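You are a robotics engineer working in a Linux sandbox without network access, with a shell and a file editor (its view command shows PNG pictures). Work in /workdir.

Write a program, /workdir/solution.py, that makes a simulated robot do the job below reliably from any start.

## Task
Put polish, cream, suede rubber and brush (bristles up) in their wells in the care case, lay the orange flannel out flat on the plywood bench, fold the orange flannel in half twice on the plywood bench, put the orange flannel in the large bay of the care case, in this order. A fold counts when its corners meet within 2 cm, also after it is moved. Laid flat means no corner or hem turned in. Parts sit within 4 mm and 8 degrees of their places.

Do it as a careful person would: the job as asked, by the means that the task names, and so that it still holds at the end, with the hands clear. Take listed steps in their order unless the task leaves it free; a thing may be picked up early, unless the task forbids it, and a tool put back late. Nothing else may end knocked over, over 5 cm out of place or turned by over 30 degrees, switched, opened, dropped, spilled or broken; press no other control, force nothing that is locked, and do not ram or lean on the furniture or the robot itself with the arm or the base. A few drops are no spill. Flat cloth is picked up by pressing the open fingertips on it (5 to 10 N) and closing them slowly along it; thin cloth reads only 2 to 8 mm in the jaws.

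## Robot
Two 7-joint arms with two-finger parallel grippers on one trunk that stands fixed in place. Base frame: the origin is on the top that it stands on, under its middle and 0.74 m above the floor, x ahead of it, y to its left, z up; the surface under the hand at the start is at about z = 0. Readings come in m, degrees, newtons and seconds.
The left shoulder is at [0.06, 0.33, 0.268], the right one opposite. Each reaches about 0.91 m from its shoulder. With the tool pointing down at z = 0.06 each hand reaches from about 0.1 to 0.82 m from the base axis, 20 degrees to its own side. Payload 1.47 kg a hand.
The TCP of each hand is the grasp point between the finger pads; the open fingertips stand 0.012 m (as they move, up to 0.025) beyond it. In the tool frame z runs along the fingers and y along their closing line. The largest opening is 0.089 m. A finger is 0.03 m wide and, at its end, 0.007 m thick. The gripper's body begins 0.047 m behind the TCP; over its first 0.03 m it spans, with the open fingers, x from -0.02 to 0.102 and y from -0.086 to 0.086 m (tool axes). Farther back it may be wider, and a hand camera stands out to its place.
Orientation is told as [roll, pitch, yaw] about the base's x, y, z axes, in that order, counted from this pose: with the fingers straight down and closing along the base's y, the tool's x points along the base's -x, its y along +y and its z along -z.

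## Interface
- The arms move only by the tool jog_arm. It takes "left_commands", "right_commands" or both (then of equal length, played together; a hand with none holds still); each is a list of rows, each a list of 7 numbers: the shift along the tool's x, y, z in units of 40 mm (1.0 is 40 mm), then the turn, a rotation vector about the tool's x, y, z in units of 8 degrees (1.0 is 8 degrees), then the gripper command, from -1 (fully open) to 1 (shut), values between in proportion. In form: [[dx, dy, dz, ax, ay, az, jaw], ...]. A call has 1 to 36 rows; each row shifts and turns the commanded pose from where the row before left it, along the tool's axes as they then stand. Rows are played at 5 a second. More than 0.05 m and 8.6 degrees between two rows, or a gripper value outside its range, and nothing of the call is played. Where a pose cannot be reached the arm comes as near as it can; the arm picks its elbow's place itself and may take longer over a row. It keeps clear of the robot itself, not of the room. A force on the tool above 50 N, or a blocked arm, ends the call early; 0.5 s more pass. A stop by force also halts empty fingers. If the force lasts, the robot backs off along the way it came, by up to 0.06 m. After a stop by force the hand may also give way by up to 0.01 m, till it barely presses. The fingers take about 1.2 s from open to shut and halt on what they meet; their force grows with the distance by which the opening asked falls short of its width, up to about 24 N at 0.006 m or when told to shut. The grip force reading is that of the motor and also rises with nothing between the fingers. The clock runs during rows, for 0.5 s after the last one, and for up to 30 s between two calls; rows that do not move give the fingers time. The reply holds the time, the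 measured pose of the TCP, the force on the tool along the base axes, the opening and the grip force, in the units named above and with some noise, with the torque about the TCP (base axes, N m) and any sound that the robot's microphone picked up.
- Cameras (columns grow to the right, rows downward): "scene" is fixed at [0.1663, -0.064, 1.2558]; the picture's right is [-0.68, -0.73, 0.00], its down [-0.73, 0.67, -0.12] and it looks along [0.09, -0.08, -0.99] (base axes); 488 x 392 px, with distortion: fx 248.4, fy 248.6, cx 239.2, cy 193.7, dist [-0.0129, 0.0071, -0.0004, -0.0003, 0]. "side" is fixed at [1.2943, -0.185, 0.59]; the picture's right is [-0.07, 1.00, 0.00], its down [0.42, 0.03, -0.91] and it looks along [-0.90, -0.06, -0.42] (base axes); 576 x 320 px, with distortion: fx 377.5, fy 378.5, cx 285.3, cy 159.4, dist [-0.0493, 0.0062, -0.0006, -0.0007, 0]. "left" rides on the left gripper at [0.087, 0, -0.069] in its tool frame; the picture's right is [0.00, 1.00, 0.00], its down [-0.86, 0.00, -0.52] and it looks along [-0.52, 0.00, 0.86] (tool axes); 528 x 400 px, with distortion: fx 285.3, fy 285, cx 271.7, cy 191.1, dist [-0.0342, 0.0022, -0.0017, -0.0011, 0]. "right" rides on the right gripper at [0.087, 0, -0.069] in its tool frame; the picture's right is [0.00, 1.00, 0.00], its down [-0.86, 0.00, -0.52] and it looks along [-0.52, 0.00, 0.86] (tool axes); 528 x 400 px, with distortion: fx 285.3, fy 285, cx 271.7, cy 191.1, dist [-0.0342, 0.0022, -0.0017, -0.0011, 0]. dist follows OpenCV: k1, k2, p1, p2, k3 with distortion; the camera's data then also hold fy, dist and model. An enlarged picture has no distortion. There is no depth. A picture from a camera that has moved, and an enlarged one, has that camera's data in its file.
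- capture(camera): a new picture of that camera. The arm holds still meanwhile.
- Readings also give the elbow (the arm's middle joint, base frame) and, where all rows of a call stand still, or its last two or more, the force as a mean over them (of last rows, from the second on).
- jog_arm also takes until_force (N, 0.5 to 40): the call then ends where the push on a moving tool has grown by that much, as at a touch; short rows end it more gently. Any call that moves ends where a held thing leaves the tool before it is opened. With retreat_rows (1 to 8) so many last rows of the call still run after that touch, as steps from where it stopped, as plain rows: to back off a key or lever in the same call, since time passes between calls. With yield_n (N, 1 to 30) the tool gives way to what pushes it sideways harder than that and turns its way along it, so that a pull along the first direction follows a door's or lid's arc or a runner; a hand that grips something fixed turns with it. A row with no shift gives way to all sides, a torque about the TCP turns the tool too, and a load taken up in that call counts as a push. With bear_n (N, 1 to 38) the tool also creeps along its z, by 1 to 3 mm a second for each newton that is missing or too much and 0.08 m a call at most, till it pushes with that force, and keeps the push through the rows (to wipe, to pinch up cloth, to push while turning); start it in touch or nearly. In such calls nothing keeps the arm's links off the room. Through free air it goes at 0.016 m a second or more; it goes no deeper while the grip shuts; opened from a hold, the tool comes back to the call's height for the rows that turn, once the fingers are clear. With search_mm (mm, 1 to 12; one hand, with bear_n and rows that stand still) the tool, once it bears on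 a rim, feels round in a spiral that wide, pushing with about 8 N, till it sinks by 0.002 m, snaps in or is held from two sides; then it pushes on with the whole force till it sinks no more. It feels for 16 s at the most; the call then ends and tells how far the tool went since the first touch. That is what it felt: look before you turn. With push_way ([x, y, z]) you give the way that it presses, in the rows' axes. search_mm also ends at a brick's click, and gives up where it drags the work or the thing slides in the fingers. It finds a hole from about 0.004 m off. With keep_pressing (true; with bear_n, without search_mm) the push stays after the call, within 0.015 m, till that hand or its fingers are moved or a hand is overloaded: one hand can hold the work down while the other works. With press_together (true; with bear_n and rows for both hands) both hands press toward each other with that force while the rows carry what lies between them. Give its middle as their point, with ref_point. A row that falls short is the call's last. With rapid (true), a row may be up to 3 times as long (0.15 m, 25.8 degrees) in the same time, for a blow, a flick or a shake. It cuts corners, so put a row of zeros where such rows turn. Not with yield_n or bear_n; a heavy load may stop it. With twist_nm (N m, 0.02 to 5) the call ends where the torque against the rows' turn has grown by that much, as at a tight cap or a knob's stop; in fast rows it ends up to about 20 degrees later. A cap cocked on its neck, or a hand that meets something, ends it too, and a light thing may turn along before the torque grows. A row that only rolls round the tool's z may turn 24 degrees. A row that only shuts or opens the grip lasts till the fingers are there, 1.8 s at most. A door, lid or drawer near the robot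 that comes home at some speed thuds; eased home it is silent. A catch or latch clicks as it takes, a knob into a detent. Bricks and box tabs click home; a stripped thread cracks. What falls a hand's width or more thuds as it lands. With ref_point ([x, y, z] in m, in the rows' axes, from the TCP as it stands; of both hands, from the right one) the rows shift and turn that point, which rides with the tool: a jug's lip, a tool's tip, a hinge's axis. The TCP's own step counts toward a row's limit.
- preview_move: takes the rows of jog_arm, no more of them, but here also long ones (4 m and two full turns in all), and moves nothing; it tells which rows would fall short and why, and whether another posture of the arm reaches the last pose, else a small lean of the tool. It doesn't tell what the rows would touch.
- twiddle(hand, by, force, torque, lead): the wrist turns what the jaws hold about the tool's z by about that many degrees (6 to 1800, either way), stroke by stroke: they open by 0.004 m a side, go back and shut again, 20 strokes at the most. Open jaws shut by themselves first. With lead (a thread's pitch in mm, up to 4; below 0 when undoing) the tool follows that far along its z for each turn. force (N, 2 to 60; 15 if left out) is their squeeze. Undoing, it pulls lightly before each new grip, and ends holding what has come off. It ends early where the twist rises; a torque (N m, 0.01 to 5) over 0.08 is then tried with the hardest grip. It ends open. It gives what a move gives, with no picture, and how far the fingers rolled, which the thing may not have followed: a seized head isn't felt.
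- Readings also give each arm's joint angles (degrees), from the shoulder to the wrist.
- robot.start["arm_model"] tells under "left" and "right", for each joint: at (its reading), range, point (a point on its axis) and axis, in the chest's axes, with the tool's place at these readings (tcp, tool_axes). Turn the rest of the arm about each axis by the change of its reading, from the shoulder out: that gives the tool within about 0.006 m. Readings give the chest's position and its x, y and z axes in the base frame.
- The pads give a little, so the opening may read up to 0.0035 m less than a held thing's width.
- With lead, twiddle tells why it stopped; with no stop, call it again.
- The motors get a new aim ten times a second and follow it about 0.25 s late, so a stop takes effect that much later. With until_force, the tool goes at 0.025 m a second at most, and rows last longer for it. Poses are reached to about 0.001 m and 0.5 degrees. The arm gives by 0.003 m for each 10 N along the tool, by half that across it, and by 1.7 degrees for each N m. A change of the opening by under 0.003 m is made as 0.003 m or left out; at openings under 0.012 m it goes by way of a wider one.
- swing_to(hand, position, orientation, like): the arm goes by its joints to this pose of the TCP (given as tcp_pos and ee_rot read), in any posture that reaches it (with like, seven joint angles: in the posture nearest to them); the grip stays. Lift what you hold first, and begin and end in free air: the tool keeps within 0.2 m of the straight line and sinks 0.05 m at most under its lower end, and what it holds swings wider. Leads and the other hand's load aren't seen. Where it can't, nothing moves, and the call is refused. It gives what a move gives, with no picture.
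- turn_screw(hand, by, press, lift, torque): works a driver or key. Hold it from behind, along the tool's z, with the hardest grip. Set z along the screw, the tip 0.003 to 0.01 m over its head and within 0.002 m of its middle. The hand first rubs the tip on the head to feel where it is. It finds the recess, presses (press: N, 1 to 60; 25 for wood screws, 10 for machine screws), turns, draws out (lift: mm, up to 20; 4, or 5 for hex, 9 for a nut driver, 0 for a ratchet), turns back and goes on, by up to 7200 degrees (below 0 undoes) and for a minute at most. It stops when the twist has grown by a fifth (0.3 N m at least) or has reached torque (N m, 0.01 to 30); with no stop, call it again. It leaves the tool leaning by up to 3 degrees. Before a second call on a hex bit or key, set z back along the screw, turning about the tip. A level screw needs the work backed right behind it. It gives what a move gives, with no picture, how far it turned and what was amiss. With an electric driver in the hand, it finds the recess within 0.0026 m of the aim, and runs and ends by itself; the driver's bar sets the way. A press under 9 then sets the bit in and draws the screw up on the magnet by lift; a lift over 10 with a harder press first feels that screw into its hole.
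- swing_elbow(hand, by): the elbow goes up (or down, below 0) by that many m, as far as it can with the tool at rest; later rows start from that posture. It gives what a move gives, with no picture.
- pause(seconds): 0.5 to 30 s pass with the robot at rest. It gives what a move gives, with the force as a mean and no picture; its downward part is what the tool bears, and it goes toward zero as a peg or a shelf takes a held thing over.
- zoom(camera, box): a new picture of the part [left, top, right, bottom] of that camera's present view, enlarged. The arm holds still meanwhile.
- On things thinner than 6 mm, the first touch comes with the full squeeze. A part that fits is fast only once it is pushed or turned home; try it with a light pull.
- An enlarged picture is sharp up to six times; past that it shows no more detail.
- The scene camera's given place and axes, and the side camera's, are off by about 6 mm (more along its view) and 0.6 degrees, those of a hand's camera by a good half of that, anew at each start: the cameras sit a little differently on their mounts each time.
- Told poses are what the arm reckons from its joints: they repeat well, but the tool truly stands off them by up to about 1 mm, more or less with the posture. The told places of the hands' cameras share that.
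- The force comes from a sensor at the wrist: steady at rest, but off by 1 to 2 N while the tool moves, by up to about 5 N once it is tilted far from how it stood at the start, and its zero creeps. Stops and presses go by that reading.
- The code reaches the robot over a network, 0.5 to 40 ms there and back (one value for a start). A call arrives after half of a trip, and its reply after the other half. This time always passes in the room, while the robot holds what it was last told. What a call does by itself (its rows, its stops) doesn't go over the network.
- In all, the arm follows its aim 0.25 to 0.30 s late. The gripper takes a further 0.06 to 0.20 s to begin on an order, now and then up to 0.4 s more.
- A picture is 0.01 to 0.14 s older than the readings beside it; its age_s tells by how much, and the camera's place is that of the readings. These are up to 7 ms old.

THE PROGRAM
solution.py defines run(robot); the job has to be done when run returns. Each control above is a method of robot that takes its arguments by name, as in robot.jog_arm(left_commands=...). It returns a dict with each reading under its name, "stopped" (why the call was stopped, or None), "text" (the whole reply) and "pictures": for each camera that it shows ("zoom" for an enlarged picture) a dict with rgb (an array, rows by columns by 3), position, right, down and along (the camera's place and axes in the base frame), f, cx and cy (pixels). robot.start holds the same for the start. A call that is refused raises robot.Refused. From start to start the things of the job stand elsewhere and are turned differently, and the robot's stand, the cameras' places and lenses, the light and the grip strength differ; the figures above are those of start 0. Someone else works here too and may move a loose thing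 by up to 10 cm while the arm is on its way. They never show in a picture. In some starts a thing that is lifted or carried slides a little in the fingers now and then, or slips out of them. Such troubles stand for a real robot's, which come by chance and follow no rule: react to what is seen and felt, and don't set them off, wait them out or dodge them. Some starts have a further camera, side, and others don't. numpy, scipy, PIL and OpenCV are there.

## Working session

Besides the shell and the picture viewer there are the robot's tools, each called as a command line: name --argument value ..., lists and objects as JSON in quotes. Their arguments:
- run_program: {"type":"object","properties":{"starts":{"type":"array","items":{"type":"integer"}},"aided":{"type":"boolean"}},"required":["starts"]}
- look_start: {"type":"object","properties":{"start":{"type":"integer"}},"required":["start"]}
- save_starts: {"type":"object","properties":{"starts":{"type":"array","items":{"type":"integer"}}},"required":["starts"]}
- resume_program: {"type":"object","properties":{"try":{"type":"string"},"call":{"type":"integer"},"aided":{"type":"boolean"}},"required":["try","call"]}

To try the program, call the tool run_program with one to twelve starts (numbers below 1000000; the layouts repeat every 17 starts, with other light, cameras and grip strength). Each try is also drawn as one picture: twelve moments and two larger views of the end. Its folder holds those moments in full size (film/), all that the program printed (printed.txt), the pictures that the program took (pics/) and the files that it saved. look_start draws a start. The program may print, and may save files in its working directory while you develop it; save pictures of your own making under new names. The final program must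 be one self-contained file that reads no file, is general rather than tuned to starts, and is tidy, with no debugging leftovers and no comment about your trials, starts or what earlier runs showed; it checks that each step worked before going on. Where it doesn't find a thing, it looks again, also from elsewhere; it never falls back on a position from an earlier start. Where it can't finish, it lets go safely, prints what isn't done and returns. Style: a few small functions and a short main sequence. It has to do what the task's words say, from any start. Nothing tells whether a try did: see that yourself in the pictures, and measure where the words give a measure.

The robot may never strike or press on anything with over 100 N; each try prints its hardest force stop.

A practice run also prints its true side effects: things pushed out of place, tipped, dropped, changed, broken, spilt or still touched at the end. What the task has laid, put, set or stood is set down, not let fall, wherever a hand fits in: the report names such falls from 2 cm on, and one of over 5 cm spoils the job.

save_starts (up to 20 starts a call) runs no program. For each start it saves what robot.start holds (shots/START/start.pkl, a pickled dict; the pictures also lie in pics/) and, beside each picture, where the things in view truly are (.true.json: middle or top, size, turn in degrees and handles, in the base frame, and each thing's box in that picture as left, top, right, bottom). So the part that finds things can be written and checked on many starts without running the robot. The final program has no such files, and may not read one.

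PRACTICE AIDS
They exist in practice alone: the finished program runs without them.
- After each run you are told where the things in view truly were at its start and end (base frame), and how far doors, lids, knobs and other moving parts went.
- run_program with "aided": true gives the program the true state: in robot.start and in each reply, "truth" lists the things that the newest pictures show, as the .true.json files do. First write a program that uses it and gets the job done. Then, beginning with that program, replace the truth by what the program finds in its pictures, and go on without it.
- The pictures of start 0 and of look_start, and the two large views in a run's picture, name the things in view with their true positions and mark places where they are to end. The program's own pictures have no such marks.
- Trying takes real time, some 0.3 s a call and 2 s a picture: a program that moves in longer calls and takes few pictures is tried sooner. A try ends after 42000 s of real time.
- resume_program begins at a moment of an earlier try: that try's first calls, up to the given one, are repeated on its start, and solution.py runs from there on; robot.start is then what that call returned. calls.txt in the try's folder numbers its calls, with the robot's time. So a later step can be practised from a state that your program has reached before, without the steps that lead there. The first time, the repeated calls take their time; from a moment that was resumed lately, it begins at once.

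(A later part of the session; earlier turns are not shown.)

```bash
cd /workdir; ls -la; ls dev runs; wc -l dev/*.py; cat dev/lib1.py
```

```text
total 44
drwxr-xr-x  7 agent agent  4096 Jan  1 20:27 .
drwxr-xr-x 22 root  root   4096 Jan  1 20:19 ..
drwxr-xr-x  2 agent agent  4096 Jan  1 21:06 dev
drwxr-xr-x  2 agent agent  4096 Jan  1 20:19 pics
drwxr-xr-x 20 agent agent  4096 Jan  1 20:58 runs
drwxr-xr-x 19 agent agent  4096 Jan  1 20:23 shots
-rw-r--r--  1 agent agent 12297 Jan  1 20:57 solution.py
drwxr-xr-x  3 agent agent  4096 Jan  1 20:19 start0
dev:
cl.py
e1.py
e2.py
e3.py
e4.py
e5.py
e6.py
e7.py
fv.py
kin.py
ld.py
lib0.py
lib1.py
model.py
mont.py
see.py
view.py

runs:
002_start0
003_start0
004_start0
004_start1
004_start2
004_start3
004_start4
004_start5
005_start1
005_start3
006_start0
007_start1
007_start11
007_start6
008_start0
009_start11
009_start6
009_start8
   54 dev/cl.py
   16 dev/e1.py
   30 dev/e2.py
   16 dev/e3.py
   29 dev/e4.py
   16 dev/e5.py
   12 dev/e6.py
   23 dev/e7.py
    7 dev/fv.py
    9 dev/kin.py
    6 dev/ld.py
   30 dev/lib0.py
  105 dev/lib1.py
   36 dev/model.py
   15 dev/mont.py
   16 dev/see.py
    9 dev/view.py
  429 total
import numpy as np, cv2, pickle, json
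from scipy.spatial.transform import Rotation as Rot
np.set_printoptions(precision=4, suppress=True, linewidth=200)
DOWN = np.diag([-1.0, 1.0, -1.0])
OPEN = 0.0887
SIDE = {'left': 1, 'right': -1}
def unit(v): v=np.asarray(v,float); return v/np.linalg.norm(v)
def heading(a): a=np.radians(a); return np.array([np.cos(a),np.sin(a),0.])
def bearing(v): return np.degrees(np.arctan2(v[1],v[0]))
def wrap(a,period=360): return (a+period/2)%period-period/2
def tip_out(w): return np.interp(w,[0,.018,.036,.053,.071,OPEN],[.0248,.0256,.0249,.0226,.0189,.0124])
def axes(p): return (Rot.from_rotvec([p[4],p[5],0],degrees=True)*Rot.from_euler('z',p[3],degrees=True)).as_matrix()@DOWN
def pose(xyz,yaw,w=OPEN,lean=0,toward=0):
    """lean: fingers point off the vertical by so many degrees, toward that bearing."""
    t=lean*heading(toward-90)
    return np.array([*xyz,yaw,t[0],t[1],w],float)
def to_pose(xyz,R,w,near):
    z=R[:,2]; ax=np.cross([0,0,-1.],z); s=np.linalg.norm(ax)
    t=ax/s*np.degrees(np.arctan2(s,-z[2])) if s>1e-9 else np.zeros(3)
    M=Rot.from_rotvec(-t,degrees=True).as_matrix()@R@DOWN
    return np.array([*xyz,near+wrap(bearing(M[:,0])-near),t[0],t[1],w])
class Bot:
    def __init__(s, robot):
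        s.r = robot; s.last = robot.start; s.cmd={}
        for h in SIDE:
            j=s.last[h+'_joint angles']; p=s.last[h+'_tcp_pos']
            az=bearing([p[0]-.06,p[1]-.33*SIDE[h]])
            w=s.last[h+'_grip_width']
            s.cmd[h]=np.array([0,0,0,az+SIDE[h]*(180+j[6]),0,0,w if w>0.007 else 0]); s.cmd[h]=s.measured(h)
    def measured(s,h):
        R=Rot.from_euler('xyz',s.last[h+'_ee_rot'],degrees=True).as_matrix()@DOWN
        return to_pose(s.last[h+'_tcp_pos'],R,s.cmd[h][6],s.cmd[h][3])
    def rows(s,way,step=0.04,turn=8.0,rest=0):
        n=len(next(iter(way.values()))); cur={h:s.cmd[h] for h in way}; path={h:[cur[h]] for h in way}
        for i in range(n):
            k=1
            for h in way:
                d=way[h][i]-cur[h]
                k=max(k,int(np.ceil(max(np.linalg.norm(d[:3])/step,np.linalg.norm(d[3:6])/turn)-1e-6)))
            for h in way:
                path[h]+=list(np.linspace(cur[h],way[h][i],k+1)[1:]); cur[h]=way[h][i]
        out={}
        for h in way:
            P=path[h]+[path[h][-1]]*rest; out[h]=[]
            for a,b in zip(P,P[1:]):
                A=axes(a)
                out[h].append([float(v) for v in (*(A.T@(b[:3]-a[:3])/.04),*(Rot.from_matrix(A.T@axes(b)).as_rotvec(degrees=True)/8),np.clip(1-2*b[6]/OPEN,-1,1))])
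        return out
    def move(s,way,step=0.04,rest=0,turn=8.0,**kw):
        way={h:np.atleast_2d(np.array(w,float)) for h,w in way.items()}
        rows=s.rows(way,step,turn,rest); n=len(next(iter(rows.values())))
        for i in range(0,n,36):
            s.last=s.r.jog_arm(**{h+'_commands':r[i:i+36] for h,r in rows.items()},**kw)
            if s.last['stopped']: break
        ok=not s.last['stopped']
        if not ok and 'until_force' not in kw: print('STOP',s.last['stopped'])
        for h in way:
            if ok: s.cmd[h]=way[h][-1].copy()
        for k in range(3):
            if ok and not kw and any(np.linalg.norm((s.measured(h)-s.cmd[h])[:3])>0.004 for h in way):
                print('lag',[(s.measured(h)-s.cmd[h])[:3] for h in way]); s.last=s.r.pause(seconds=0.5)
        for h in way:
            m=s.measured(h); e=m-s.cmd[h]; m[6]=way[h][-1][6]
            F=np.array(s.last[h+'_ft_force']); press=F[2] if F[2]>2.5 else 0
            m[2]-=press*0.0003
            far=np.linalg.norm(e[:3])>0.005 or np.linalg.norm(e[3:6])>2.5
            if far and ok and not kw: print('SHORT',h,e,s.last['text'][:300].split('clock')[0])
            if far or not ok: s.cmd[h]=m
            elif kw or np.linalg.norm((m-s.cmd[h])[:3])>0.0015: s.cmd[h][:3]=m[:3]
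        return ok
    def show(s,h,tag=''):
        r=s.last; print(tag,h,'t',r['clock'],'pose',s.measured(h)[:6],'F',r[h+'_ft_force'],'w',r[h+'_grip_width'],r[h+'_gripper_force'],'J',r[h+'_joint angles'])
    def shot(s,cam,box=None):
        r=s.r.capture(camera=cam) if box is None else s.r.zoom(camera=cam,box=[int(v) for v in box])
        s.truth={t['name']:t for t in r.get('truth',[])}
        return r['pictures'][cam if box is None else 'zoom']
def cam_pose(at,yaw,height,tilt=20):
    """tool pose with the fingers leaning back so that the camera looks down on `at`."""
    p=pose([0,0,0],yaw,OPEN,tilt,yaw+180); R=axes(p)
    look=R@unit([-np.sin(np.radians(20)),0,np.cos(np.radians(20))])
    cam=np.array([at[0],at[1],0])+look*height/look[2]
    p[:3]=cam-R@[0.087,0,-0.069]; return p
import builtins
_log=open('log.txt','w')
def print(*a): builtins.print(*a,file=_log,flush=True)
FILM=[]
def film(b,tag,cam='side',box=(340,60,576,250)):
    p=b.shot(cam,box); t=b.truth.get('orange flannel',{})
    im=p['rgb'].copy(); cv2.putText(im,tag,(3,30),0,0.7,(255,255,255),2); cv2.imwrite('f%02d.jpg'%len(FILM),im[...,::-1]); FILM.append(tag)
    print(tag,t.get('own_corners'),t.get('lies_open'),{k:v for k,v in t.items() if k not in('name','centre','corners','own_corners','lies_open')})
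    return np.array(t['own_corners']) if t else None
def tip(xyz,yaw,w,lean=0,toward=0):
    """pose whose lowest fingertip edge stands at xyz"""
    p=pose(xyz,yaw,w,lean,toward); R=axes(p); p[:3]-=R[:,2]*tip_out(w)
    p[:3]+=R[:,0]*np.clip(R[2,0]*0.06,-0.011,0.011); return p
def up(p,dz): q=np.array(p); q[2]+=dz; return q
def shut(p,w=0): q=np.array(p); q[6]=w; return q
def pinch(b,at,force=7):
    """at: hand -> pose with the tips on the bench"""
    b.move({h:up(p,0.012) for h,p in at.items()},step=0.02)
    b.move({h:up(p,0.003) for h,p in at.items()},step=0.005)
    w=max(p[6] for p in at.values()); n=int(np.ceil((w-0.009)/0.007))
    way={h:[b.cmd[h]]*3+[shut(b.cmd[h],w) for w in np.linspace(p[6],0.009,n+1)[1:]]+[shut(b.cmd[h])]*3 for h,p in at.items()}
    b.move(way,bear_n=force)
    for h in at: b.show(h,'pinched')
```

```bash
cd /workdir; cat dev/model.py dev/cl.py dev/e6.py dev/see.py dev/ld.py dev/view.py dev/fv.py
```

```text
SHOULDER = {h: np.array([0.06, 0.33*s, 0.268]) for h, s in SIDE.items()}
UPPER, FORE = 0.2977, 0.3512
HAND = np.array([[0,0,0.005,0.022],[0,0.035,-0.04,0.035],[0,-0.035,-0.04,0.035],[0,0.015,-0.09,0.045],[0,-0.015,-0.09,0.045],[0.091,0,-0.083,0.024],[0.055,0,-0.11,0.015],[-0.04,0,-0.103,0.028],[0,0,-0.15,0.045],[0,0,-0.2,0.045],[0,0,-0.255,0.058]])
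def posture(h,p):
    R=axes(p); z=R[:,2]; S=SHOULDER[h]; back=p[:3]-0.247*z
    fore=unit((back-S)*[1,1,0])-[0,0,0.5]
    for _ in range(4):
        out=unit(fore-(fore@z)*z); wrist=back-0.076*out
        d=np.linalg.norm(wrist-S); u=(wrist-S)/d; v=unit([0,0,1]-u[2]*u)
        a=np.clip((UPPER**2+d*d-FORE**2)/(2*d),-UPPER,UPPER)
        elbow=S+a*u+np.sqrt(UPPER**2-a*a)*v
        f=unit(wrist-elbow); fore=unit(f+0.226*np.cross(f,np.cross(u,v)) )
    az=bearing(back-S)
    j7=np.degrees(np.arctan2(np.cross(R[:,0],out)@z,out@R[:,0]))
    j7=j7+360*np.round((p[3]-az-180*SIDE[h]-j7)/360)
    return elbow,wrist,d,np.degrees(np.arccos(fore@z)),j7*SIDE[h]
import itertools
WALL=[-0.188]
def balls(h,p):
    elbow,wrist,d,j6,j7=posture(h,p)
    hand=np.c_[p[:3]+HAND[:,:3]@axes(p).T,HAND[:,3]]
    arm=np.c_[np.r_[np.linspace(wrist,elbow,5),np.linspace(elbow,SHOULDER[h],4)[1:]],[.06]*8]
    return hand,arm,min(d-0.14,0.642-d,(165-abs(j7))*.001,(j6-8)*.002,elbow[0]-WALL[0]-0.10)
def gap(a,b): return (np.linalg.norm(a[:,None,:3]-b[None,:,:3],axis=2)-a[:,None,3]-b[None,:,3]).min()
POSTS=np.array([[x,y,z,r] for x,y,r,top in((.06,.33,.06,.3),(.06,-.33,.06,.3),(0,0,.045,.7)) for z in np.arange(0.02,top,.04)])
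def room(poses):
    out=[]; body=[]
    for h,p in poses.items():
        hand,arm,m=balls(h,p); body.append(np.r_[hand,arm]); out+=[m,gap(hand,POSTS),(hand[3:,2]-hand[3:,3]).min()]
    if len(body)==2: out.append(gap(*body))
    return min(out)
def path_room(way,n=3):
    k=len(next(iter(way.values())))
    return min(room({h:w[i]+(w[i+1]-w[i])*t for h,w in way.items()}) for i in range(k-1) for t in np.linspace(0,1,n+1)[(i>0):])
def yaws(h,yaw,period=180):
    return [y for y in (yaw%period+period*np.arange(-6,6)) if -90<y*SIDE[h]<400]
L=0.28
HOME={'left':pose([0.40,0.24,0.16],180,0.04),'right':pose([0.42,-0.18,0.16],-180,0.04)}
def lay_path(case,fwd,span,yaw):
    ym=case[1]+0.345; far=case[0]+0.14
    if fwd: prof=[(0.33,0.33,15),(far-0.34,0.29,35),(far-0.26,0.235,35),(far-0.13,0.08,25),(far-0.07,0.03,10),(far-0.03,0.004,0)]
    else: prof=[(0.42,0.33,0),(far+0.05,0.27,-25),(far-0.02,0.2,-25),(far-0.15,0.08,-10),(far-0.21,0.03,0),(far-0.245,0.004,0)]
    return {h:[tip([x,ym+SIDE[h]*span/2,z],yaw[h],0,l,180) for x,z,l in prof] for h in yaw}
def lay_plan(b,pts,ins,w,case):
    best=None
    for order in ((0,1),(1,0)):
        P=dict(zip(SIDE,[pts[i] for i in order])); N=dict(zip(SIDE,[ins[i] for i in order]))
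        turn=wrap(90-bearing(P['left']-P['right'])); opts={}
        fwd=abs(wrap(bearing(ins[0]+ins[1])+turn))>90
        for h in SIDE:
            opts[h]=[]
            for y in yaws(h,bearing(N[h])+90):
                ye=y+turn+wrap((180 if fwd else 0)-bearing(N[h])-turn)
                for lean in (0,10,-10,20,-20):
                    a=tip(P[h],y,w,lean,y); e=lay_path(case,fwd,0.22,{h:ye})[h]
                    way=[up(a,0.05),a,up(a,0.05),e[0],e[1]]
                    m=path_room({h:way},2)
                    if m>-0.005: opts[h].append((way,abs(lean)*0.0005))
        for (l,cl),(r,cr) in itertools.product(opts['left'],opts['right']):
            m=min(0.02,path_room({'left':l,'right':r},2))-cl-cr
            if best is None or m>best[0]: best=(m,l,r,fwd)
    return best
def lay(b,pts,ins,case,w=0.03,tag=''):
    m,l,r,fwd=lay_plan(b,pts,ins,w,case); print('plan',m,fwd,l[1],r[1],l[3][3],r[3][3])
    yaw={'left':l[3][3],'right':r[3][3]}
    b.move({'left':HOME['left']+[0,0,0,l[0][3]-180,0,0,0],'right':HOME['right']+[0,0,0,r[0][3]+180,0,0,0]})
    b.move({'left':l[0],'right':r[0]})
    pinch(b,{'left':l[1],'right':r[1]})
    d=min(0.22,np.linalg.norm(pts[0]-pts[1]))
    b.move({'left':[shut(l[2]),lay_path(case,fwd,d,yaw)['left'][0]],'right':[shut(r[2]),lay_path(case,fwd,d,yaw)['right'][0]]},step=0.025,turn=6,rest=3)
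    f0=b.last['left_ft_force'][1]-b.last['right_ft_force'][1]
    for d in np.arange(0.2,0.262,0.005):
        b.move({h:p[0] for h,p in lay_path(case,fwd,d,yaw).items()},rest=1); f=(b.last['left_ft_force'][1]-b.last['right_ft_force'][1]-f0)/2
        print('span %.3f %.1f'%(d,f),b.last['left_grip_width'],b.last['right_grip_width'])
        if f<-1.5: break
    d-=0.003
    film(b,tag+'taut','scene',sbox(b,[0.36,0.19,0.2])); path=lay_path(case,fwd,d,yaw)
    b.move({h:p[1] for h,p in path.items()},step=0.025,rest=3); film(b,tag+'back','scene',sbox(b,[0.36,0.19,0.1]))
    b.move({h:p[2:] for h,p in path.items()},step=0.025)
    s=np.array([1 if fwd else -1,0,0,0,0,0,0])
    b.move({h:[b.cmd[h]]*2+[shut(b.cmd[h]+s*x/2,x) for x in (0.008,0.016,0.024,0.032,0.032)] for h in SIDE},bear_n=4); film(b,tag+'open','scene',sbox(b,[0.4,0.19,0.0]))
    b.move({h:up(b.cmd[h],0.08) for h in SIDE},step=0.02)
    return top(b,case,tag)
def sbox(b,at,half=0.25):
    p=b.r.start['pictures']['scene'] if 'scene' in b.r.start['pictures'] else b.shot('scene')
    d=np.array(at)-p['position']; z=d@p['along']; u=p['f']*(d@p['right'])/z+p['cx']; v=p['f']*(d@p['down'])/z+p['cy']; r=p['f']*half/z
    return [max(0,u-r*1.25),max(0,v-r),min(487,u+r*1.25),min(391,v+r)]
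def top(b,case,tag):
    b.move({'left':cam_pose([0.40,case[1]+0.34],180,0.38,10),'right':HOME['right']},rest=2)
    return film(b,tag+'top','left',(100,0,444,260))
def run(robot):
    b=Bot(robot); T={t['name']:t for t in robot.start['truth']}
    case=np.array(T['wooden care case']['centre']); WALL[0]=case[0]-0.63
    C=np.array(T['orange flannel']['own_corners']); mid=np.array(T['orange flannel']['centre'])
    for it in range(3):
        C[:,2]=0; mid[2]=0
        i=2 if it==0 else max(range(4),key=lambda i:-abs(np.linalg.norm(C[i]-C[(i+1)%4])-L)+0.01*(i==0))
        a,c=C[i],C[(i+1)%4]; e=unit(a-c); n=np.cross(e,[0,0,1.]); n*=np.sign(n@(mid-a)); print('pair',i)
        if it==0: pts=[a+unit(mid-a)*0.03,c+unit(mid-c)*0.03]
        else: pts=[a-e*0.018+n*0.022,c+e*0.018+n*0.022]
        C=lay(b,pts,[n,n],case,tag=str(it)); t=b.truth['orange flannel']; mid=np.array(t['centre'])
        if t['lies_open']>0.95: break
def project(pic, pts):
    d=np.asarray(pts,float)-pic['position']; z=np.maximum(d@pic['along'],1e-3); x=d@pic['right']/z; y=d@pic['down']/z
    if 'dist' in pic:
        k1,k2,p1,p2,k3=pic['dist']; r=np.minimum(x*x+y*y,2.5); k=1+k1*r+k2*r*r+k3*r**3
        x,y=x*k+2*p1*x*y+p2*(r+2*x*x),y*k+p1*(r+2*y*y)+2*p2*x*y
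    return np.stack([pic['f']*x+pic['cx'],pic.get('fy',pic['f'])*y+pic['cy']],-1)
def ray(pic,px):
    px=np.asarray(px,float); K=np.array([[pic['f'],0,pic['cx']],[0,pic.get('fy',pic['f']),pic['cy']],[0,0,1]])
    n=cv2.undistortPoints(px.reshape(-1,1,2),K,np.asarray(pic.get('dist',np.zeros(5)),float)).reshape(px.shape)
    return n[...,:1]*pic['right']+n[...,1:]*pic['down']+pic['along']
def on_plane(pic,px,z):
    r=ray(pic,px); return pic['position']+r*((z-pic['position'][2])/r[...,2:])
def plan_view(pic,centre,half,z=0.002,mm=0.001):
    g=np.arange(-half,half,mm); X,Y=np.meshgrid(g+centre[0],g+centre[1])
    uv=project(pic,np.dstack([X,Y,0*X+z])).astype('f4')
    return cv2.remap(pic['rgb'],uv[...,0],uv[...,1],cv2.INTER_LINEAR)
import os,sys,glob,re
sys.path.insert(0,'/workdir/dev')
exec(open('/workdir/dev/lib1.py').read().split('import builtins')[0]); exec(open('/workdir/dev/see.py').read())
from view import grid
def loadpic(f):
    j=json.load(open(f[:-4]+'.json')); p={k:(np.array(v) if isinstance(v,list) else v) for k,v in j.items()}; p['rgb']=cv2.imread(f)[...,::-1].copy(); return p
import numpy as np, cv2
def grid(ims,cols=3,w=528,h=400,out='/tmp/m.png',labels=None):
    rows=(len(ims)+cols-1)//cols; W=np.zeros((rows*h,cols*w,3),np.uint8)
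    for k,i in enumerate(ims):
        if i.ndim==2: i=np.dstack([i]*3)
        i=np.clip(i,0,255).astype(np.uint8); s=min(w/i.shape[1],h/i.shape[0]); i=cv2.resize(i,(int(i.shape[1]*s),int(i.shape[0]*s)),interpolation=cv2.INTER_AREA if s<1 else cv2.INTER_LINEAR)
        if labels: cv2.putText(i,str(labels[k]),(3,14),0,0.45,(255,255,0),1)
        W[k//cols*h:k//cols*h+i.shape[0],k%cols*w:k%cols*w+i.shape[1]]=i
    cv2.imwrite(out,W[...,::-1])
import sys,glob,cv2
sys.path.insert(0,'/workdir/dev')
from view import grid
a=sys.argv[1:]; cols=int(a.pop(0)); w=int(a.pop(0))
fs=[f for p in a for f in sorted(glob.glob(p))]
ims=[cv2.imread(f)[...,::-1] for f in fs]
grid(ims,cols,w,int(w*0.76),labels=[f.split('/')[-2][4:]+'/'+f.split('/')[-1][:-4] for f in fs])
```

View /workdir/start0/pics/000_scene.png

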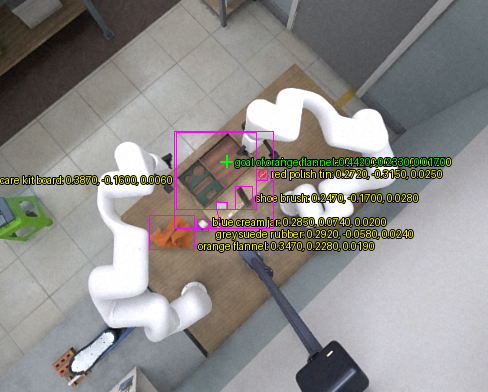

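```bash
cd /workdir; ls runs/009_start11 runs/009_start11/pics runs/007_start1 runs/005_start1; cat shots/0/pics/*scene*.true.json | head -80; python3 dev/fv.py 6 300 'runs/009_start*/f*.jpg'
```

```text
runs/005_start1:
calls.txt
f00.jpg
f01.jpg
f02.jpg
f03.jpg
f04.jpg
f05.jpg
f06.jpg
f07.jpg
f08.jpg
film
film.png
log.txt
pics
printed.txt
solution.py

runs/007_start1:
calls.txt
f00.jpg
f01.jpg
f02.jpg
f03.jpg
f04.jpg
f05.jpg
f06.jpg
f07.jpg
f08.jpg
f09.jpg
f10.jpg
f11.jpg
film
film.png
log.txt
pics
printed.txt
solution.py

runs/009_start11:
calls.txt
f00.jpg
f01.jpg
f02.jpg
f03.jpg
f04.jpg
f05.jpg
f06.jpg
f07.jpg
f08.jpg
f09.jpg
f10.jpg
f11.jpg
film
film.png
log.txt
pics
printed.txt
solution.py

runs/009_start11/pics:
000_left.json
000_left.png
000_right.json
000_right.png
000_scene.json
000_scene.png
000_side.json
000_side.png
011_zoom.json
011_zoom.png
013_zoom.json
013_zoom.png
017_zoom.json
017_zoom.png
021_zoom.json
021_zoom.png
049_zoom.json
049_zoom.png
052_zoom.json
052_zoom.png
059_zoom.json
059_zoom.png
063_zoom.json
063_zoom.png
083_zoom.json
083_zoom.png
089_zoom.json
089_zoom.png
096_zoom.json
096_zoom.png
103_zoom.json
103_zoom.png
{"time_s": 0.0, "things": [{"name": "red polish tin", "centre": [0.272, -0.315, 0.025], "size": [0.054, 0.054, 0.025], "yaw": 90.0, "tilt": 0, "foot_top_z": [0.012, 0.037], "box": [256, 169, 267, 180]}, {"name": "blue cream jar", "centre": [0.285, 0.074, 0.02], "size": [0.04, 0.04, 0.042], "yaw": -176.0, "tilt": 90, "foot_top_z": [-0.008, 0.047], "box": [197, 219, 208, 231]}, {"name": "shoe brush", "centre": [0.247, -0.17, 0.028], "size": [0.114, 0.034, 0.032], "yaw": 169.0, "tilt": 0, "foot_top_z": [0.012, 0.044], "box": [235, 186, 252, 209]}, {"name": "grey suede rubber", "centre": [0.292, -0.058, 0.024], "size": [0.05, 0.032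, 0.024], "yaw": -130.0, "tilt": 0, "foot_top_z": [0.012, 0.036], "box": [216, 202, 227, 209]}, {"name": "orange flannel", "centre": [0.347, 0.228, 0.019], "corners": [[0.421, 0.311, 0.005], [0.243, 0.209, 0.011], [0.286, 0.136, 0.012], [0.421, 0.149, 0.005]], "top_z": 0.058, "own_corners": [[0.432, 0.246, 0.001], [0.34, 0.307, 0.001], [0.243, 0.209, 0.011], [0.421, 0.149, 0.005]], "lies_open": 0.28, "box": [149, 215, 194, 249]}, {"name": "plywood bench", "top": [0.202, -0.21, 0.0], "size": [1.32, 0.78], "yaw": 90.0}, {"name": "large bay of the care case", "top": [0.442, -0.233, 0.017], "size": [0.192, 0.196], "yaw": 90.0}, {"name": "wooden care case", "centre": [0.442, -0.16, 0.027], "size": [0.35, 0.21, 0.03], "yaw": 90.0, "tilt": 0, "foot_top_z": [0.012, 0.042], "box": [176, 132, 256, 209]}, {"name": "care kit board", "centre": [0.387, -0.16, 0.006], "size": [0.38, 0.34, 0.012], "yaw": 90.0, "tilt": 0, "foot_top_z": [0.0, 0.012], "box": [174, 131, 273, 228]}]}
```

View /tmp/m.png

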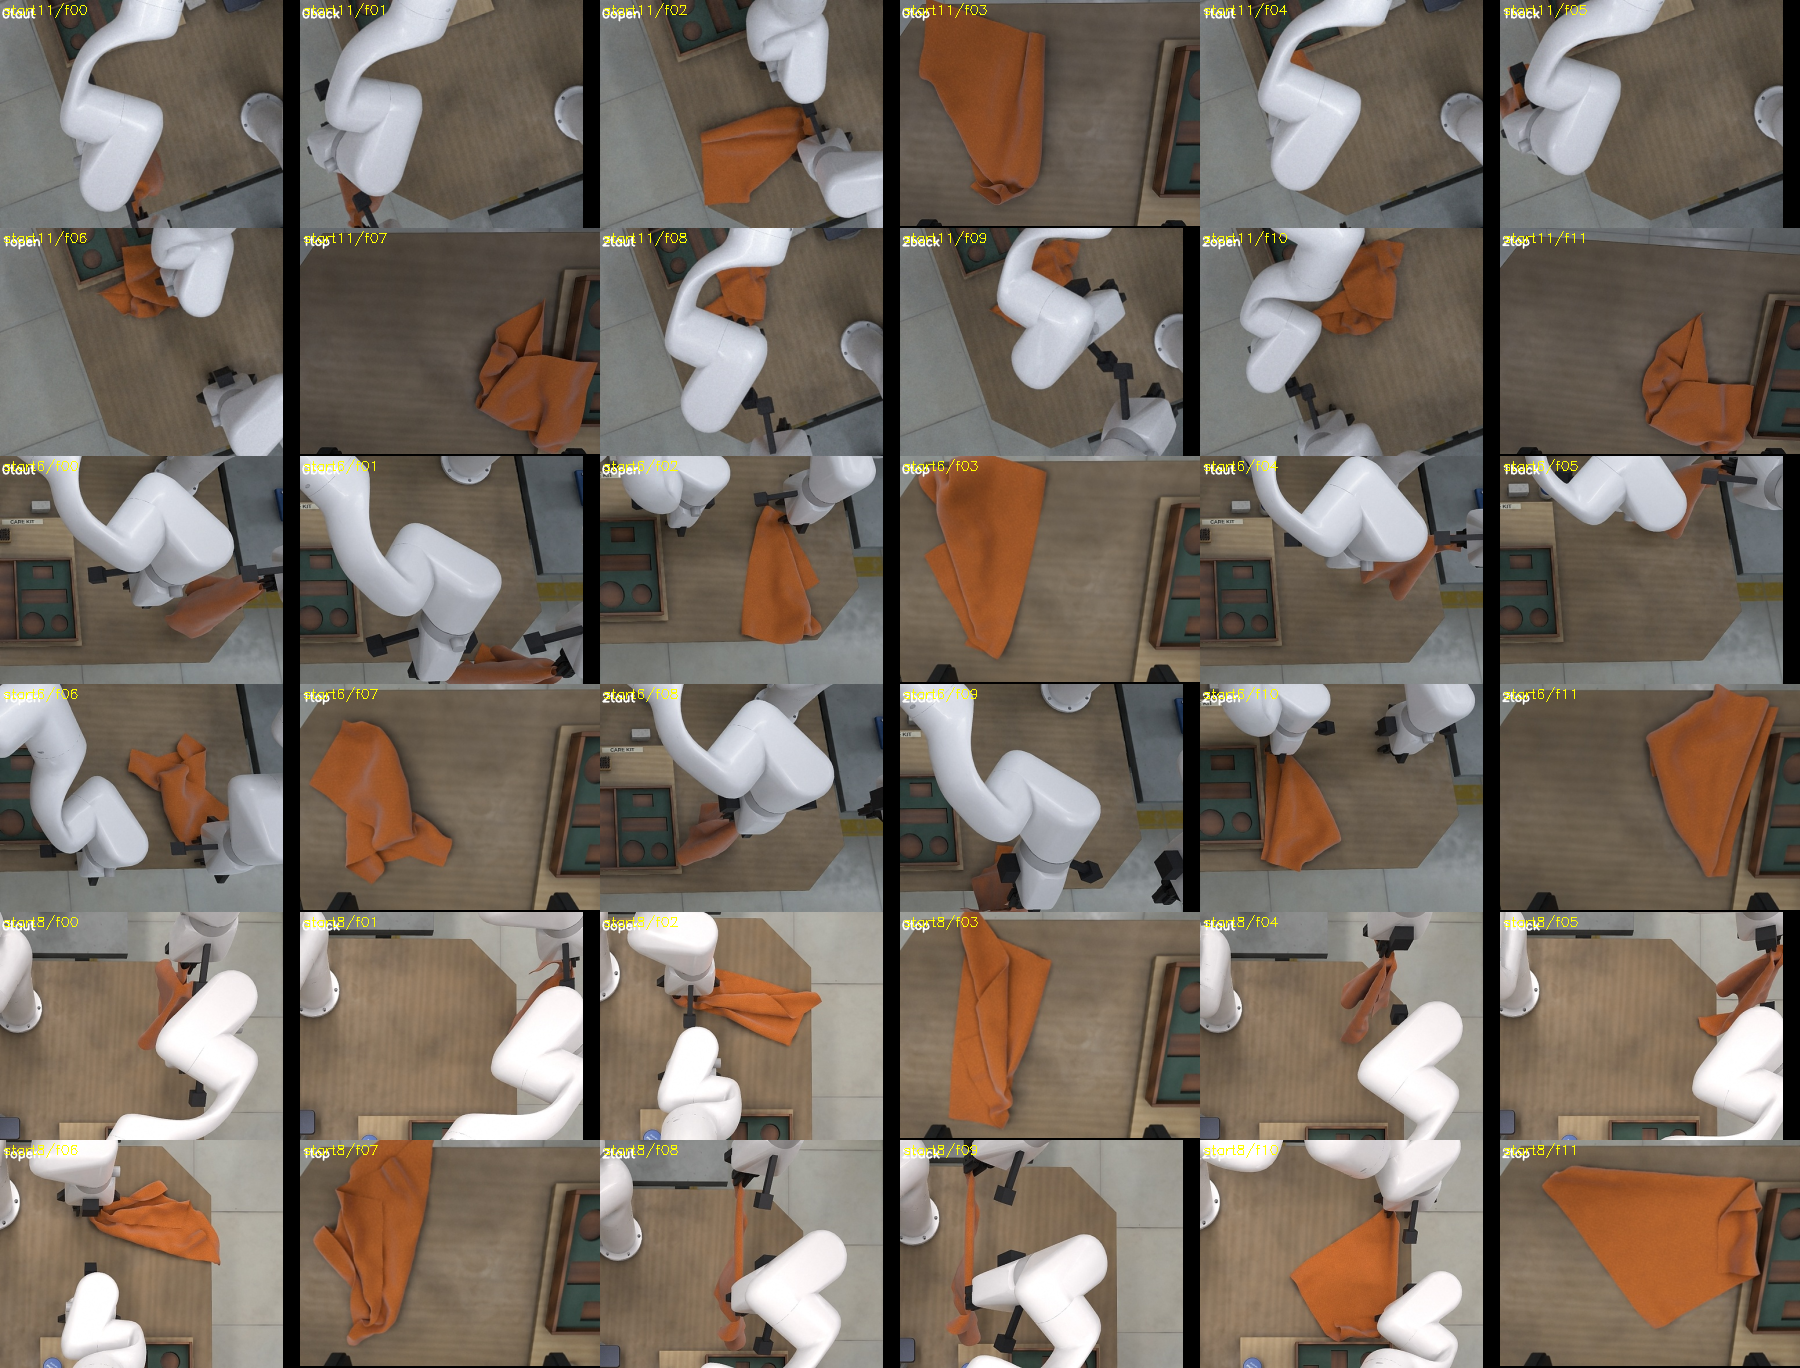

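```bash
cd /workdir; grep -v span runs/009_start6/log.txt | cut -c1-260; cat dev/e4.py
```

```text
pair 2
plan -0.010189766187616942 False [  0.2045   0.2024   0.0266 146.0035   5.5914   8.2907   0.03  ] [   0.3318    0.1134    0.0274 -213.9965   11.1828   16.5814    0.03  ] 90.0 -270.0
pinched left t 17.2 pose [  0.2044   0.2006   0.0287 146.1      5.4101   8.0511] F [-0.7, -0.4, 6.1] w 0.0024 20.3 J [14.6, -24.2, 34.4, 174.8, 25.4, 38.1, -10.2]
pinched right t 17.2 pose [   0.3318    0.1164    0.0292 -214.1702   11.4945   16.2493] F [-0.5, 0.0, 8.7] w 0.0011 14.4 J [13.4, 36.5, 41.1, 116.0, -5.3, 37.1, 87.3]
STOP stopped in row 12 (right hand): the held thing left the tool; the commanded pose is now the measured one
0taut [[0.416, 0.289, 0.001], [0.452, 0.322, 0.173], [0.42, 0.333, 0.322], [0.4, 0.277, 0.057]] 0.13 {'top_z': 0.357}
0back [[0.512, 0.306, 0.001], [0.62, 0.318, 0.116], [0.583, 0.331, 0.263], [0.548, 0.266, 0.001]] 0.13 {'top_z': 0.295}
0open [[0.485, 0.328, 0.001], [0.429, 0.372, 0.002], [0.278, 0.331, 0.001], [0.553, 0.257, 0.001]] 0.43 {'top_z': 0.043}
0top [[0.485, 0.328, 0.001], [0.429, 0.373, 0.002], [0.276, 0.331, 0.001], [0.553, 0.257, 0.001]] 0.43 {'top_z': 0.043}
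pair 2
plan -0.01053046153650103 True [  0.2877   0.3051   0.0251 165.0428   0.       0.       0.03  ] [   0.5316    0.2399    0.0274 -194.9572   -5.1619  -19.3224    0.03  ] 90.0 -270.0
pinched left t 62.2 pose [  0.2899   0.3047   0.0273 164.8002   0.1668  -0.1489] F [0.7, 0.9, 6.7] w 0.0024 18.3 J [-4.5, -19.4, 15.7, 176.7, 13.1, 22.4, -17.0]
pinched right t 62.2 pose [   0.534     0.2407    0.0305 -194.7644   -4.9626  -19.5819] F [-0.9, -1.5, 8.3] w 0.0084 6.6 J [50.6, 68.5, 11.3, 46.0, -33.5, 62.2, 83.9]
STOP stopped in row 5 (right hand): the held thing left the tool; the commanded pose is now the measured one
1taut [[0.346, 0.327, 0.043], [0.33, 0.31, 0.195], [0.332, 0.378, 0.24], [0.305, 0.23, 0.063]] 0.13 {'top_z': 0.343}
1back [[0.21, 0.326, 0.001], [0.199, 0.314, 0.155], [0.186, 0.379, 0.201], [0.182, 0.237, 0.02]] 0.14 {'top_z': 0.301}
1open [[0.252, 0.323, 0.001], [0.37, 0.304, 0.008], [0.427, 0.399, 0.001], [0.288, 0.195, 0.002]] 0.35 {'top_z': 0.045}
1top [[0.252, 0.323, 0.001], [0.369, 0.305, 0.008], [0.427, 0.399, 0.001], [0.288, 0.195, 0.002]] 0.35 {'top_z': 0.044}
pair 2
plan 0.02 False [  0.435    0.3717   0.0251 235.7306  -0.       0.       0.03  ] [   0.3163    0.1975    0.0251 -124.2694   -0.        0.        0.03  ] 270.0 -90.0
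pinched left t 111.4 pose [  0.4363   0.3721   0.0262 235.9995   0.1369  -0.3336] F [-1.0, 1.0, 7.2] w 0.0 14.4 J [-13.3, 7.3, 6.6, 148.3, -2.4, 24.1, 51.4]
pinched right t 111.4 pose [   0.3188    0.1997    0.0269 -124.5       0.2472   -0.1699] F [0.4, -1.5, 7.1] w 0.0024 24.6 J [53.0, 38.3, 12.6, 98.7, -11.2, 43.9, 15.6]
STOP stopped in row 3 (left hand): the held thing left the tool; the commanded pose is now the measured one
2taut [[0.404, 0.04, 0.08], [0.41, 0.137, 0.001], [0.419, 0.052, 0.097], [0.417, 0.038, 0.315]] 0.18 {'top_z': 0.341}
2back [[0.591, 0.011, 0.026], [0.451, 0.116, 0.002], [0.601, 0.051, 0.036], [0.584, 0.039, 0.254]] 0.2 {'top_z': 0.28}
2open [[0.529, 0.011, 0.015], [0.431, 0.115, 0.001], [0.505, 0.077, 0.004], [0.299, 0.04, 0.001]] 0.37 {'top_z': 0.039}
2top [[0.529, 0.01, 0.014], [0.431, 0.115, 0.001], [0.505, 0.077, 0.004], [0.299, 0.041, 0.001]] 0.37 {'top_z': 0.038}
L=0.255
def run(robot):
    b=Bot(robot); T={t['name']:t for t in robot.start['truth']}
    case=np.array(T['wooden care case']['centre']); C=np.array(T['orange flannel']['own_corners']); C[:,2]=0
    a,c=C[2],C[3]; e=unit(a-c); n=np.cross(e,[0,0,1.]); br=bearing(e)%360
    if n@(np.array(T['orange flannel']['centre'])-a)<0: n=-n
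    mid=np.array(T['orange flannel']['centre'])*[1,1,0]
    w=0.04
    A=tip(a+unit(mid-a)*0.022,br,w); B=tip(c+unit(mid-c)*0.022,br-360,w)
    b.move({'left':pose([0.35,0.2,0.15],br,w),'right':pose([0.42,-0.15,0.15],br-360,w)})
    b.move({'left':up(A,0.07),'right':up(B,0.07)}); b.show('left'); b.show('right')
    r=robot.preview_move(left_commands=[[0,-4,0,0,0,0,0]]); print(r)
    pinch(b,{'left':A,'right':B})
    film(b,'pinch')
    ym=case[1]+0.36; xf=case[0]+0.11
    def both(x,z,d,lean=0): return {'left':tip([x,ym+d/2,z],90,0,lean,180),'right':tip([x,ym-d/2,z],-270,0,lean,180)}
    b.move({h:up(b.cmd[h],0.05) for h in SIDE},step=0.02)
    b.move(both(0.36,0.30,0.19,20),step=0.02,turn=5,rest=3); film(b,'up'); b.show('left'); b.show('right')
    for d in (0.20,0.21,0.22,0.23):
        b.move(both(0.36,0.30,d,20),rest=3); print(d,b.last['left_ft_force'],b.last['right_ft_force'],b.last['left_grip_width'],b.last['right_grip_width'])
        if abs(b.last['left_ft_force'][1]-b.last['right_ft_force'][1])>4: break
    film(b,'taut')
    b.move(both(0.22,0.27,d,40),step=0.02,rest=3); film(b,'back'); b.show('left'); b.show('right')
    b.move(both(0.31,0.17,d,40),step=0.02); film(b,'lay1')
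    b.move(both(xf-0.08,0.04,d,30),step=0.02); film(b,'lay2')
    b.move(both(xf-0.015,0.012,d,20),step=0.02); film(b,'lay3')
    b.move({h:shut(b.cmd[h],0.04) for h in SIDE},rest=3); film(b,'open')
    b.move({h:up(b.cmd[h],0.1) for h in SIDE},step=0.02)
    b.move({'left':cam_pose([xf-0.13,ym],180,0.40),'right':pose([0.42,-0.2,0.2],-200)},rest=2); b.show('left'); film(b,'top','left',(110,0,434,245))
```

```bash
cd /workdir; python3 dev/fv.py 6 300 'runs/005_start*/f*.jpg' 'runs/007_start*/f0[37].jpg' 'runs/007_start*/f11.jpg'; cat runs/005_start1/log.txt | cut -c1-200
```

```text
SHORT left [-0.0007  0.0089 -0.0028  3.4817 -2.1352  0.4592  0.    ] 
SHORT right [-0.0004 -0.0082 -0.0061  1.672   1.5026 -0.0476  0.    ] 
 left t 7.7 pose [  0.1823   0.1106   0.0916 183.811   -2.1352   0.4592] F [2.4, 22.9, 2.1] w 0.0403 0.1 J [41.3, -35.0, 23.2, 171.1, 21.9, 42.1, 48.2]
 right t 7.7 pose [   0.3213    0.0953    0.0883 -177.9987    1.5026   -0.0476] F [-3.1, -23.5, -1.5] w 0.0392 0.1 J [10.1, 24.3, 50.3, 121.0, -25.7, 44.5, 74.3]
{'stopped': None, 'text': 'every row is in reach', 'every row is in reach': '', 'truth': [{'name': 'red polish tin', 'centre': [0.222, -0.365, 0.025], 'size': [0.054, 0.054, 0.025], 'yaw': 90.0, 'tilt
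SHORT left [ 0.001   0.0097 -0.0017  3.165  -1.2671 -0.5783  0.    ] 
SHORT right [ 0.0001 -0.0087 -0.0037  1.4721  1.6024 -0.0497  0.    ] 
pinched left t 49.1 pose [  0.1853   0.1109   0.0267 183.6859  -1.7383  -1.014 ] F [1.1, 35.4, 8.4] w 0.0023 23.8 J [38.8, -16.0, 28.6, 173.8, 22.3, 19.7, 49.4]
pinched right t 49.1 pose [   0.3228    0.095     0.026  -178.1944    1.6118   -0.3494] F [-2.5, -39.0, 8.8] w 0.0032 5.4 J [16.8, 31.6, 41.7, 121.6, -33.9, 37.1, 79.8]
pinch [[0.347, 0.177, 0.006], [0.244, 0.224, 0.002], [0.163, 0.108, 0.001], [0.343, 0.096, 0.001]] 0.26 {'top_z': 0.048}
SHORT left [-0.0024 -0.0022 -0.0045  0.9157 -1.0645  0.9001  0.    ] 
SHORT right [-0.0006  0.0003 -0.0067  0.3021  0.4036 -0.0768  0.    ] 
STOP stopped in row 4 (left hand): the force on the tool passed its limit at 55 N (the readings are from after the stop) (hand on the other arm); the commanded pose is now the measured one
up [[0.362, 0.145, 0.009], [0.246, 0.19, 0.002], [0.181, 0.12, 0.079], [0.354, 0.081, 0.071]] 0.22 {'top_z': 0.101}
 left t 51.5 pose [  0.2047   0.1193   0.1048 173.4452  -3.5152   1.8141] F [0.9, 1.9, 3.0] w 0.0023 23.7 J [38.9, -35.6, 17.2, 169.6, 19.3, 44.8, 32.8]
 right t 51.5 pose [   0.336     0.0831    0.0967 -189.595     3.7185    2.8214] F [1.6, -3.3, 0.1] w 0.0029 4.0 J [9.2, 21.1, 47.3, 122.0, -16.0, 43.1, 75.7]
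SHORT right [-0.0007  0.0067  0.0008 -1.0297 -2.0859  0.3287  0.    ] 
0.2 [-0.5, -1.0, 0.3] [-0.1, -0.3, -0.3] 0.0023 0.0029
0.21 [-0.9, -0.7, 0.2] [0.0, -0.1, 0.1] 0.0023 0.0029
0.22 [-0.6, -0.8, 0.0] [-0.3, -0.1, 0.1] 0.0023 0.0029
0.23 [-0.4, -1.0, 0.6] [-0.5, -0.1, 0.0] 0.0023 0.0029
taut [[0.333, 0.079, 0.036], [0.4, 0.256, 0.174], [0.358, 0.288, 0.297], [0.36, 0.018, 0.299]] 0.19 {'top_z': 0.314}
back [[0.169, 0.075, 0.009], [0.253, 0.252, 0.141], [0.218, 0.288, 0.267], [0.22, 0.018, 0.27]] 0.22 {'top_z': 0.283}
 left t 61.5 pose [ 0.2362  0.2655  0.2887 90.1092  0.2496 40.0002] F [-0.8, -0.6, 0.7] w 0.0023 23.7 J [39.1, -25.9, -24.1, 131.5, 2.9, 110.4, -69.1]
 right t 61.5 pose [   0.236     0.0349    0.2891 -270.3637    0.3618   39.8985] F [-0.1, 0.1, -0.1] w 0.0029 4.3 J [10.6, 6.3, 38.2, 104.9, 25.8, 97.2, 136.9]
lay1 [[0.178, 0.073, 0.001], [0.339, 0.251, 0.039], [0.307, 0.289, 0.167], [0.309, 0.018, 0.17]] 0.31 {'top_z': 0.183}
lay2 [[0.178, 0.072, 0.001], [0.339, 0.293, 0.001], [0.42, 0.29, 0.036], [0.421, 0.018, 0.039]] 0.59 {'top_z': 0.06}
lay3 [[0.224, 0.082, 0.001], [0.387, 0.3, 0.001], [0.485, 0.29, 0.007], [0.486, 0.017, 0.011]] 0.65 {'top_z': 0.036}
open [[0.224, 0.082, 0.001], [0.387, 0.3, 0.001], [0.485, 0.287, 0.014], [0.48, 0.015, 0.014]] 0.66 {'top_z': 0.037}
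 left t 74.3 pose [  0.3141   0.1511   0.3037 180.1702   0.4429 -19.8989] F [0.6, 0.2, -0.2] w 0.0887 0.1 J [35.7, -47.1, 6.6, 147.7, -9.2, 64.5, 43.9]
top [[0.224, 0.082, 0.001], [0.387, 0.3, 0.001], [0.487, 0.287, 0.013], [0.48, 0.015, 0.014]] 0.66 {'top_z': 0.037}
```

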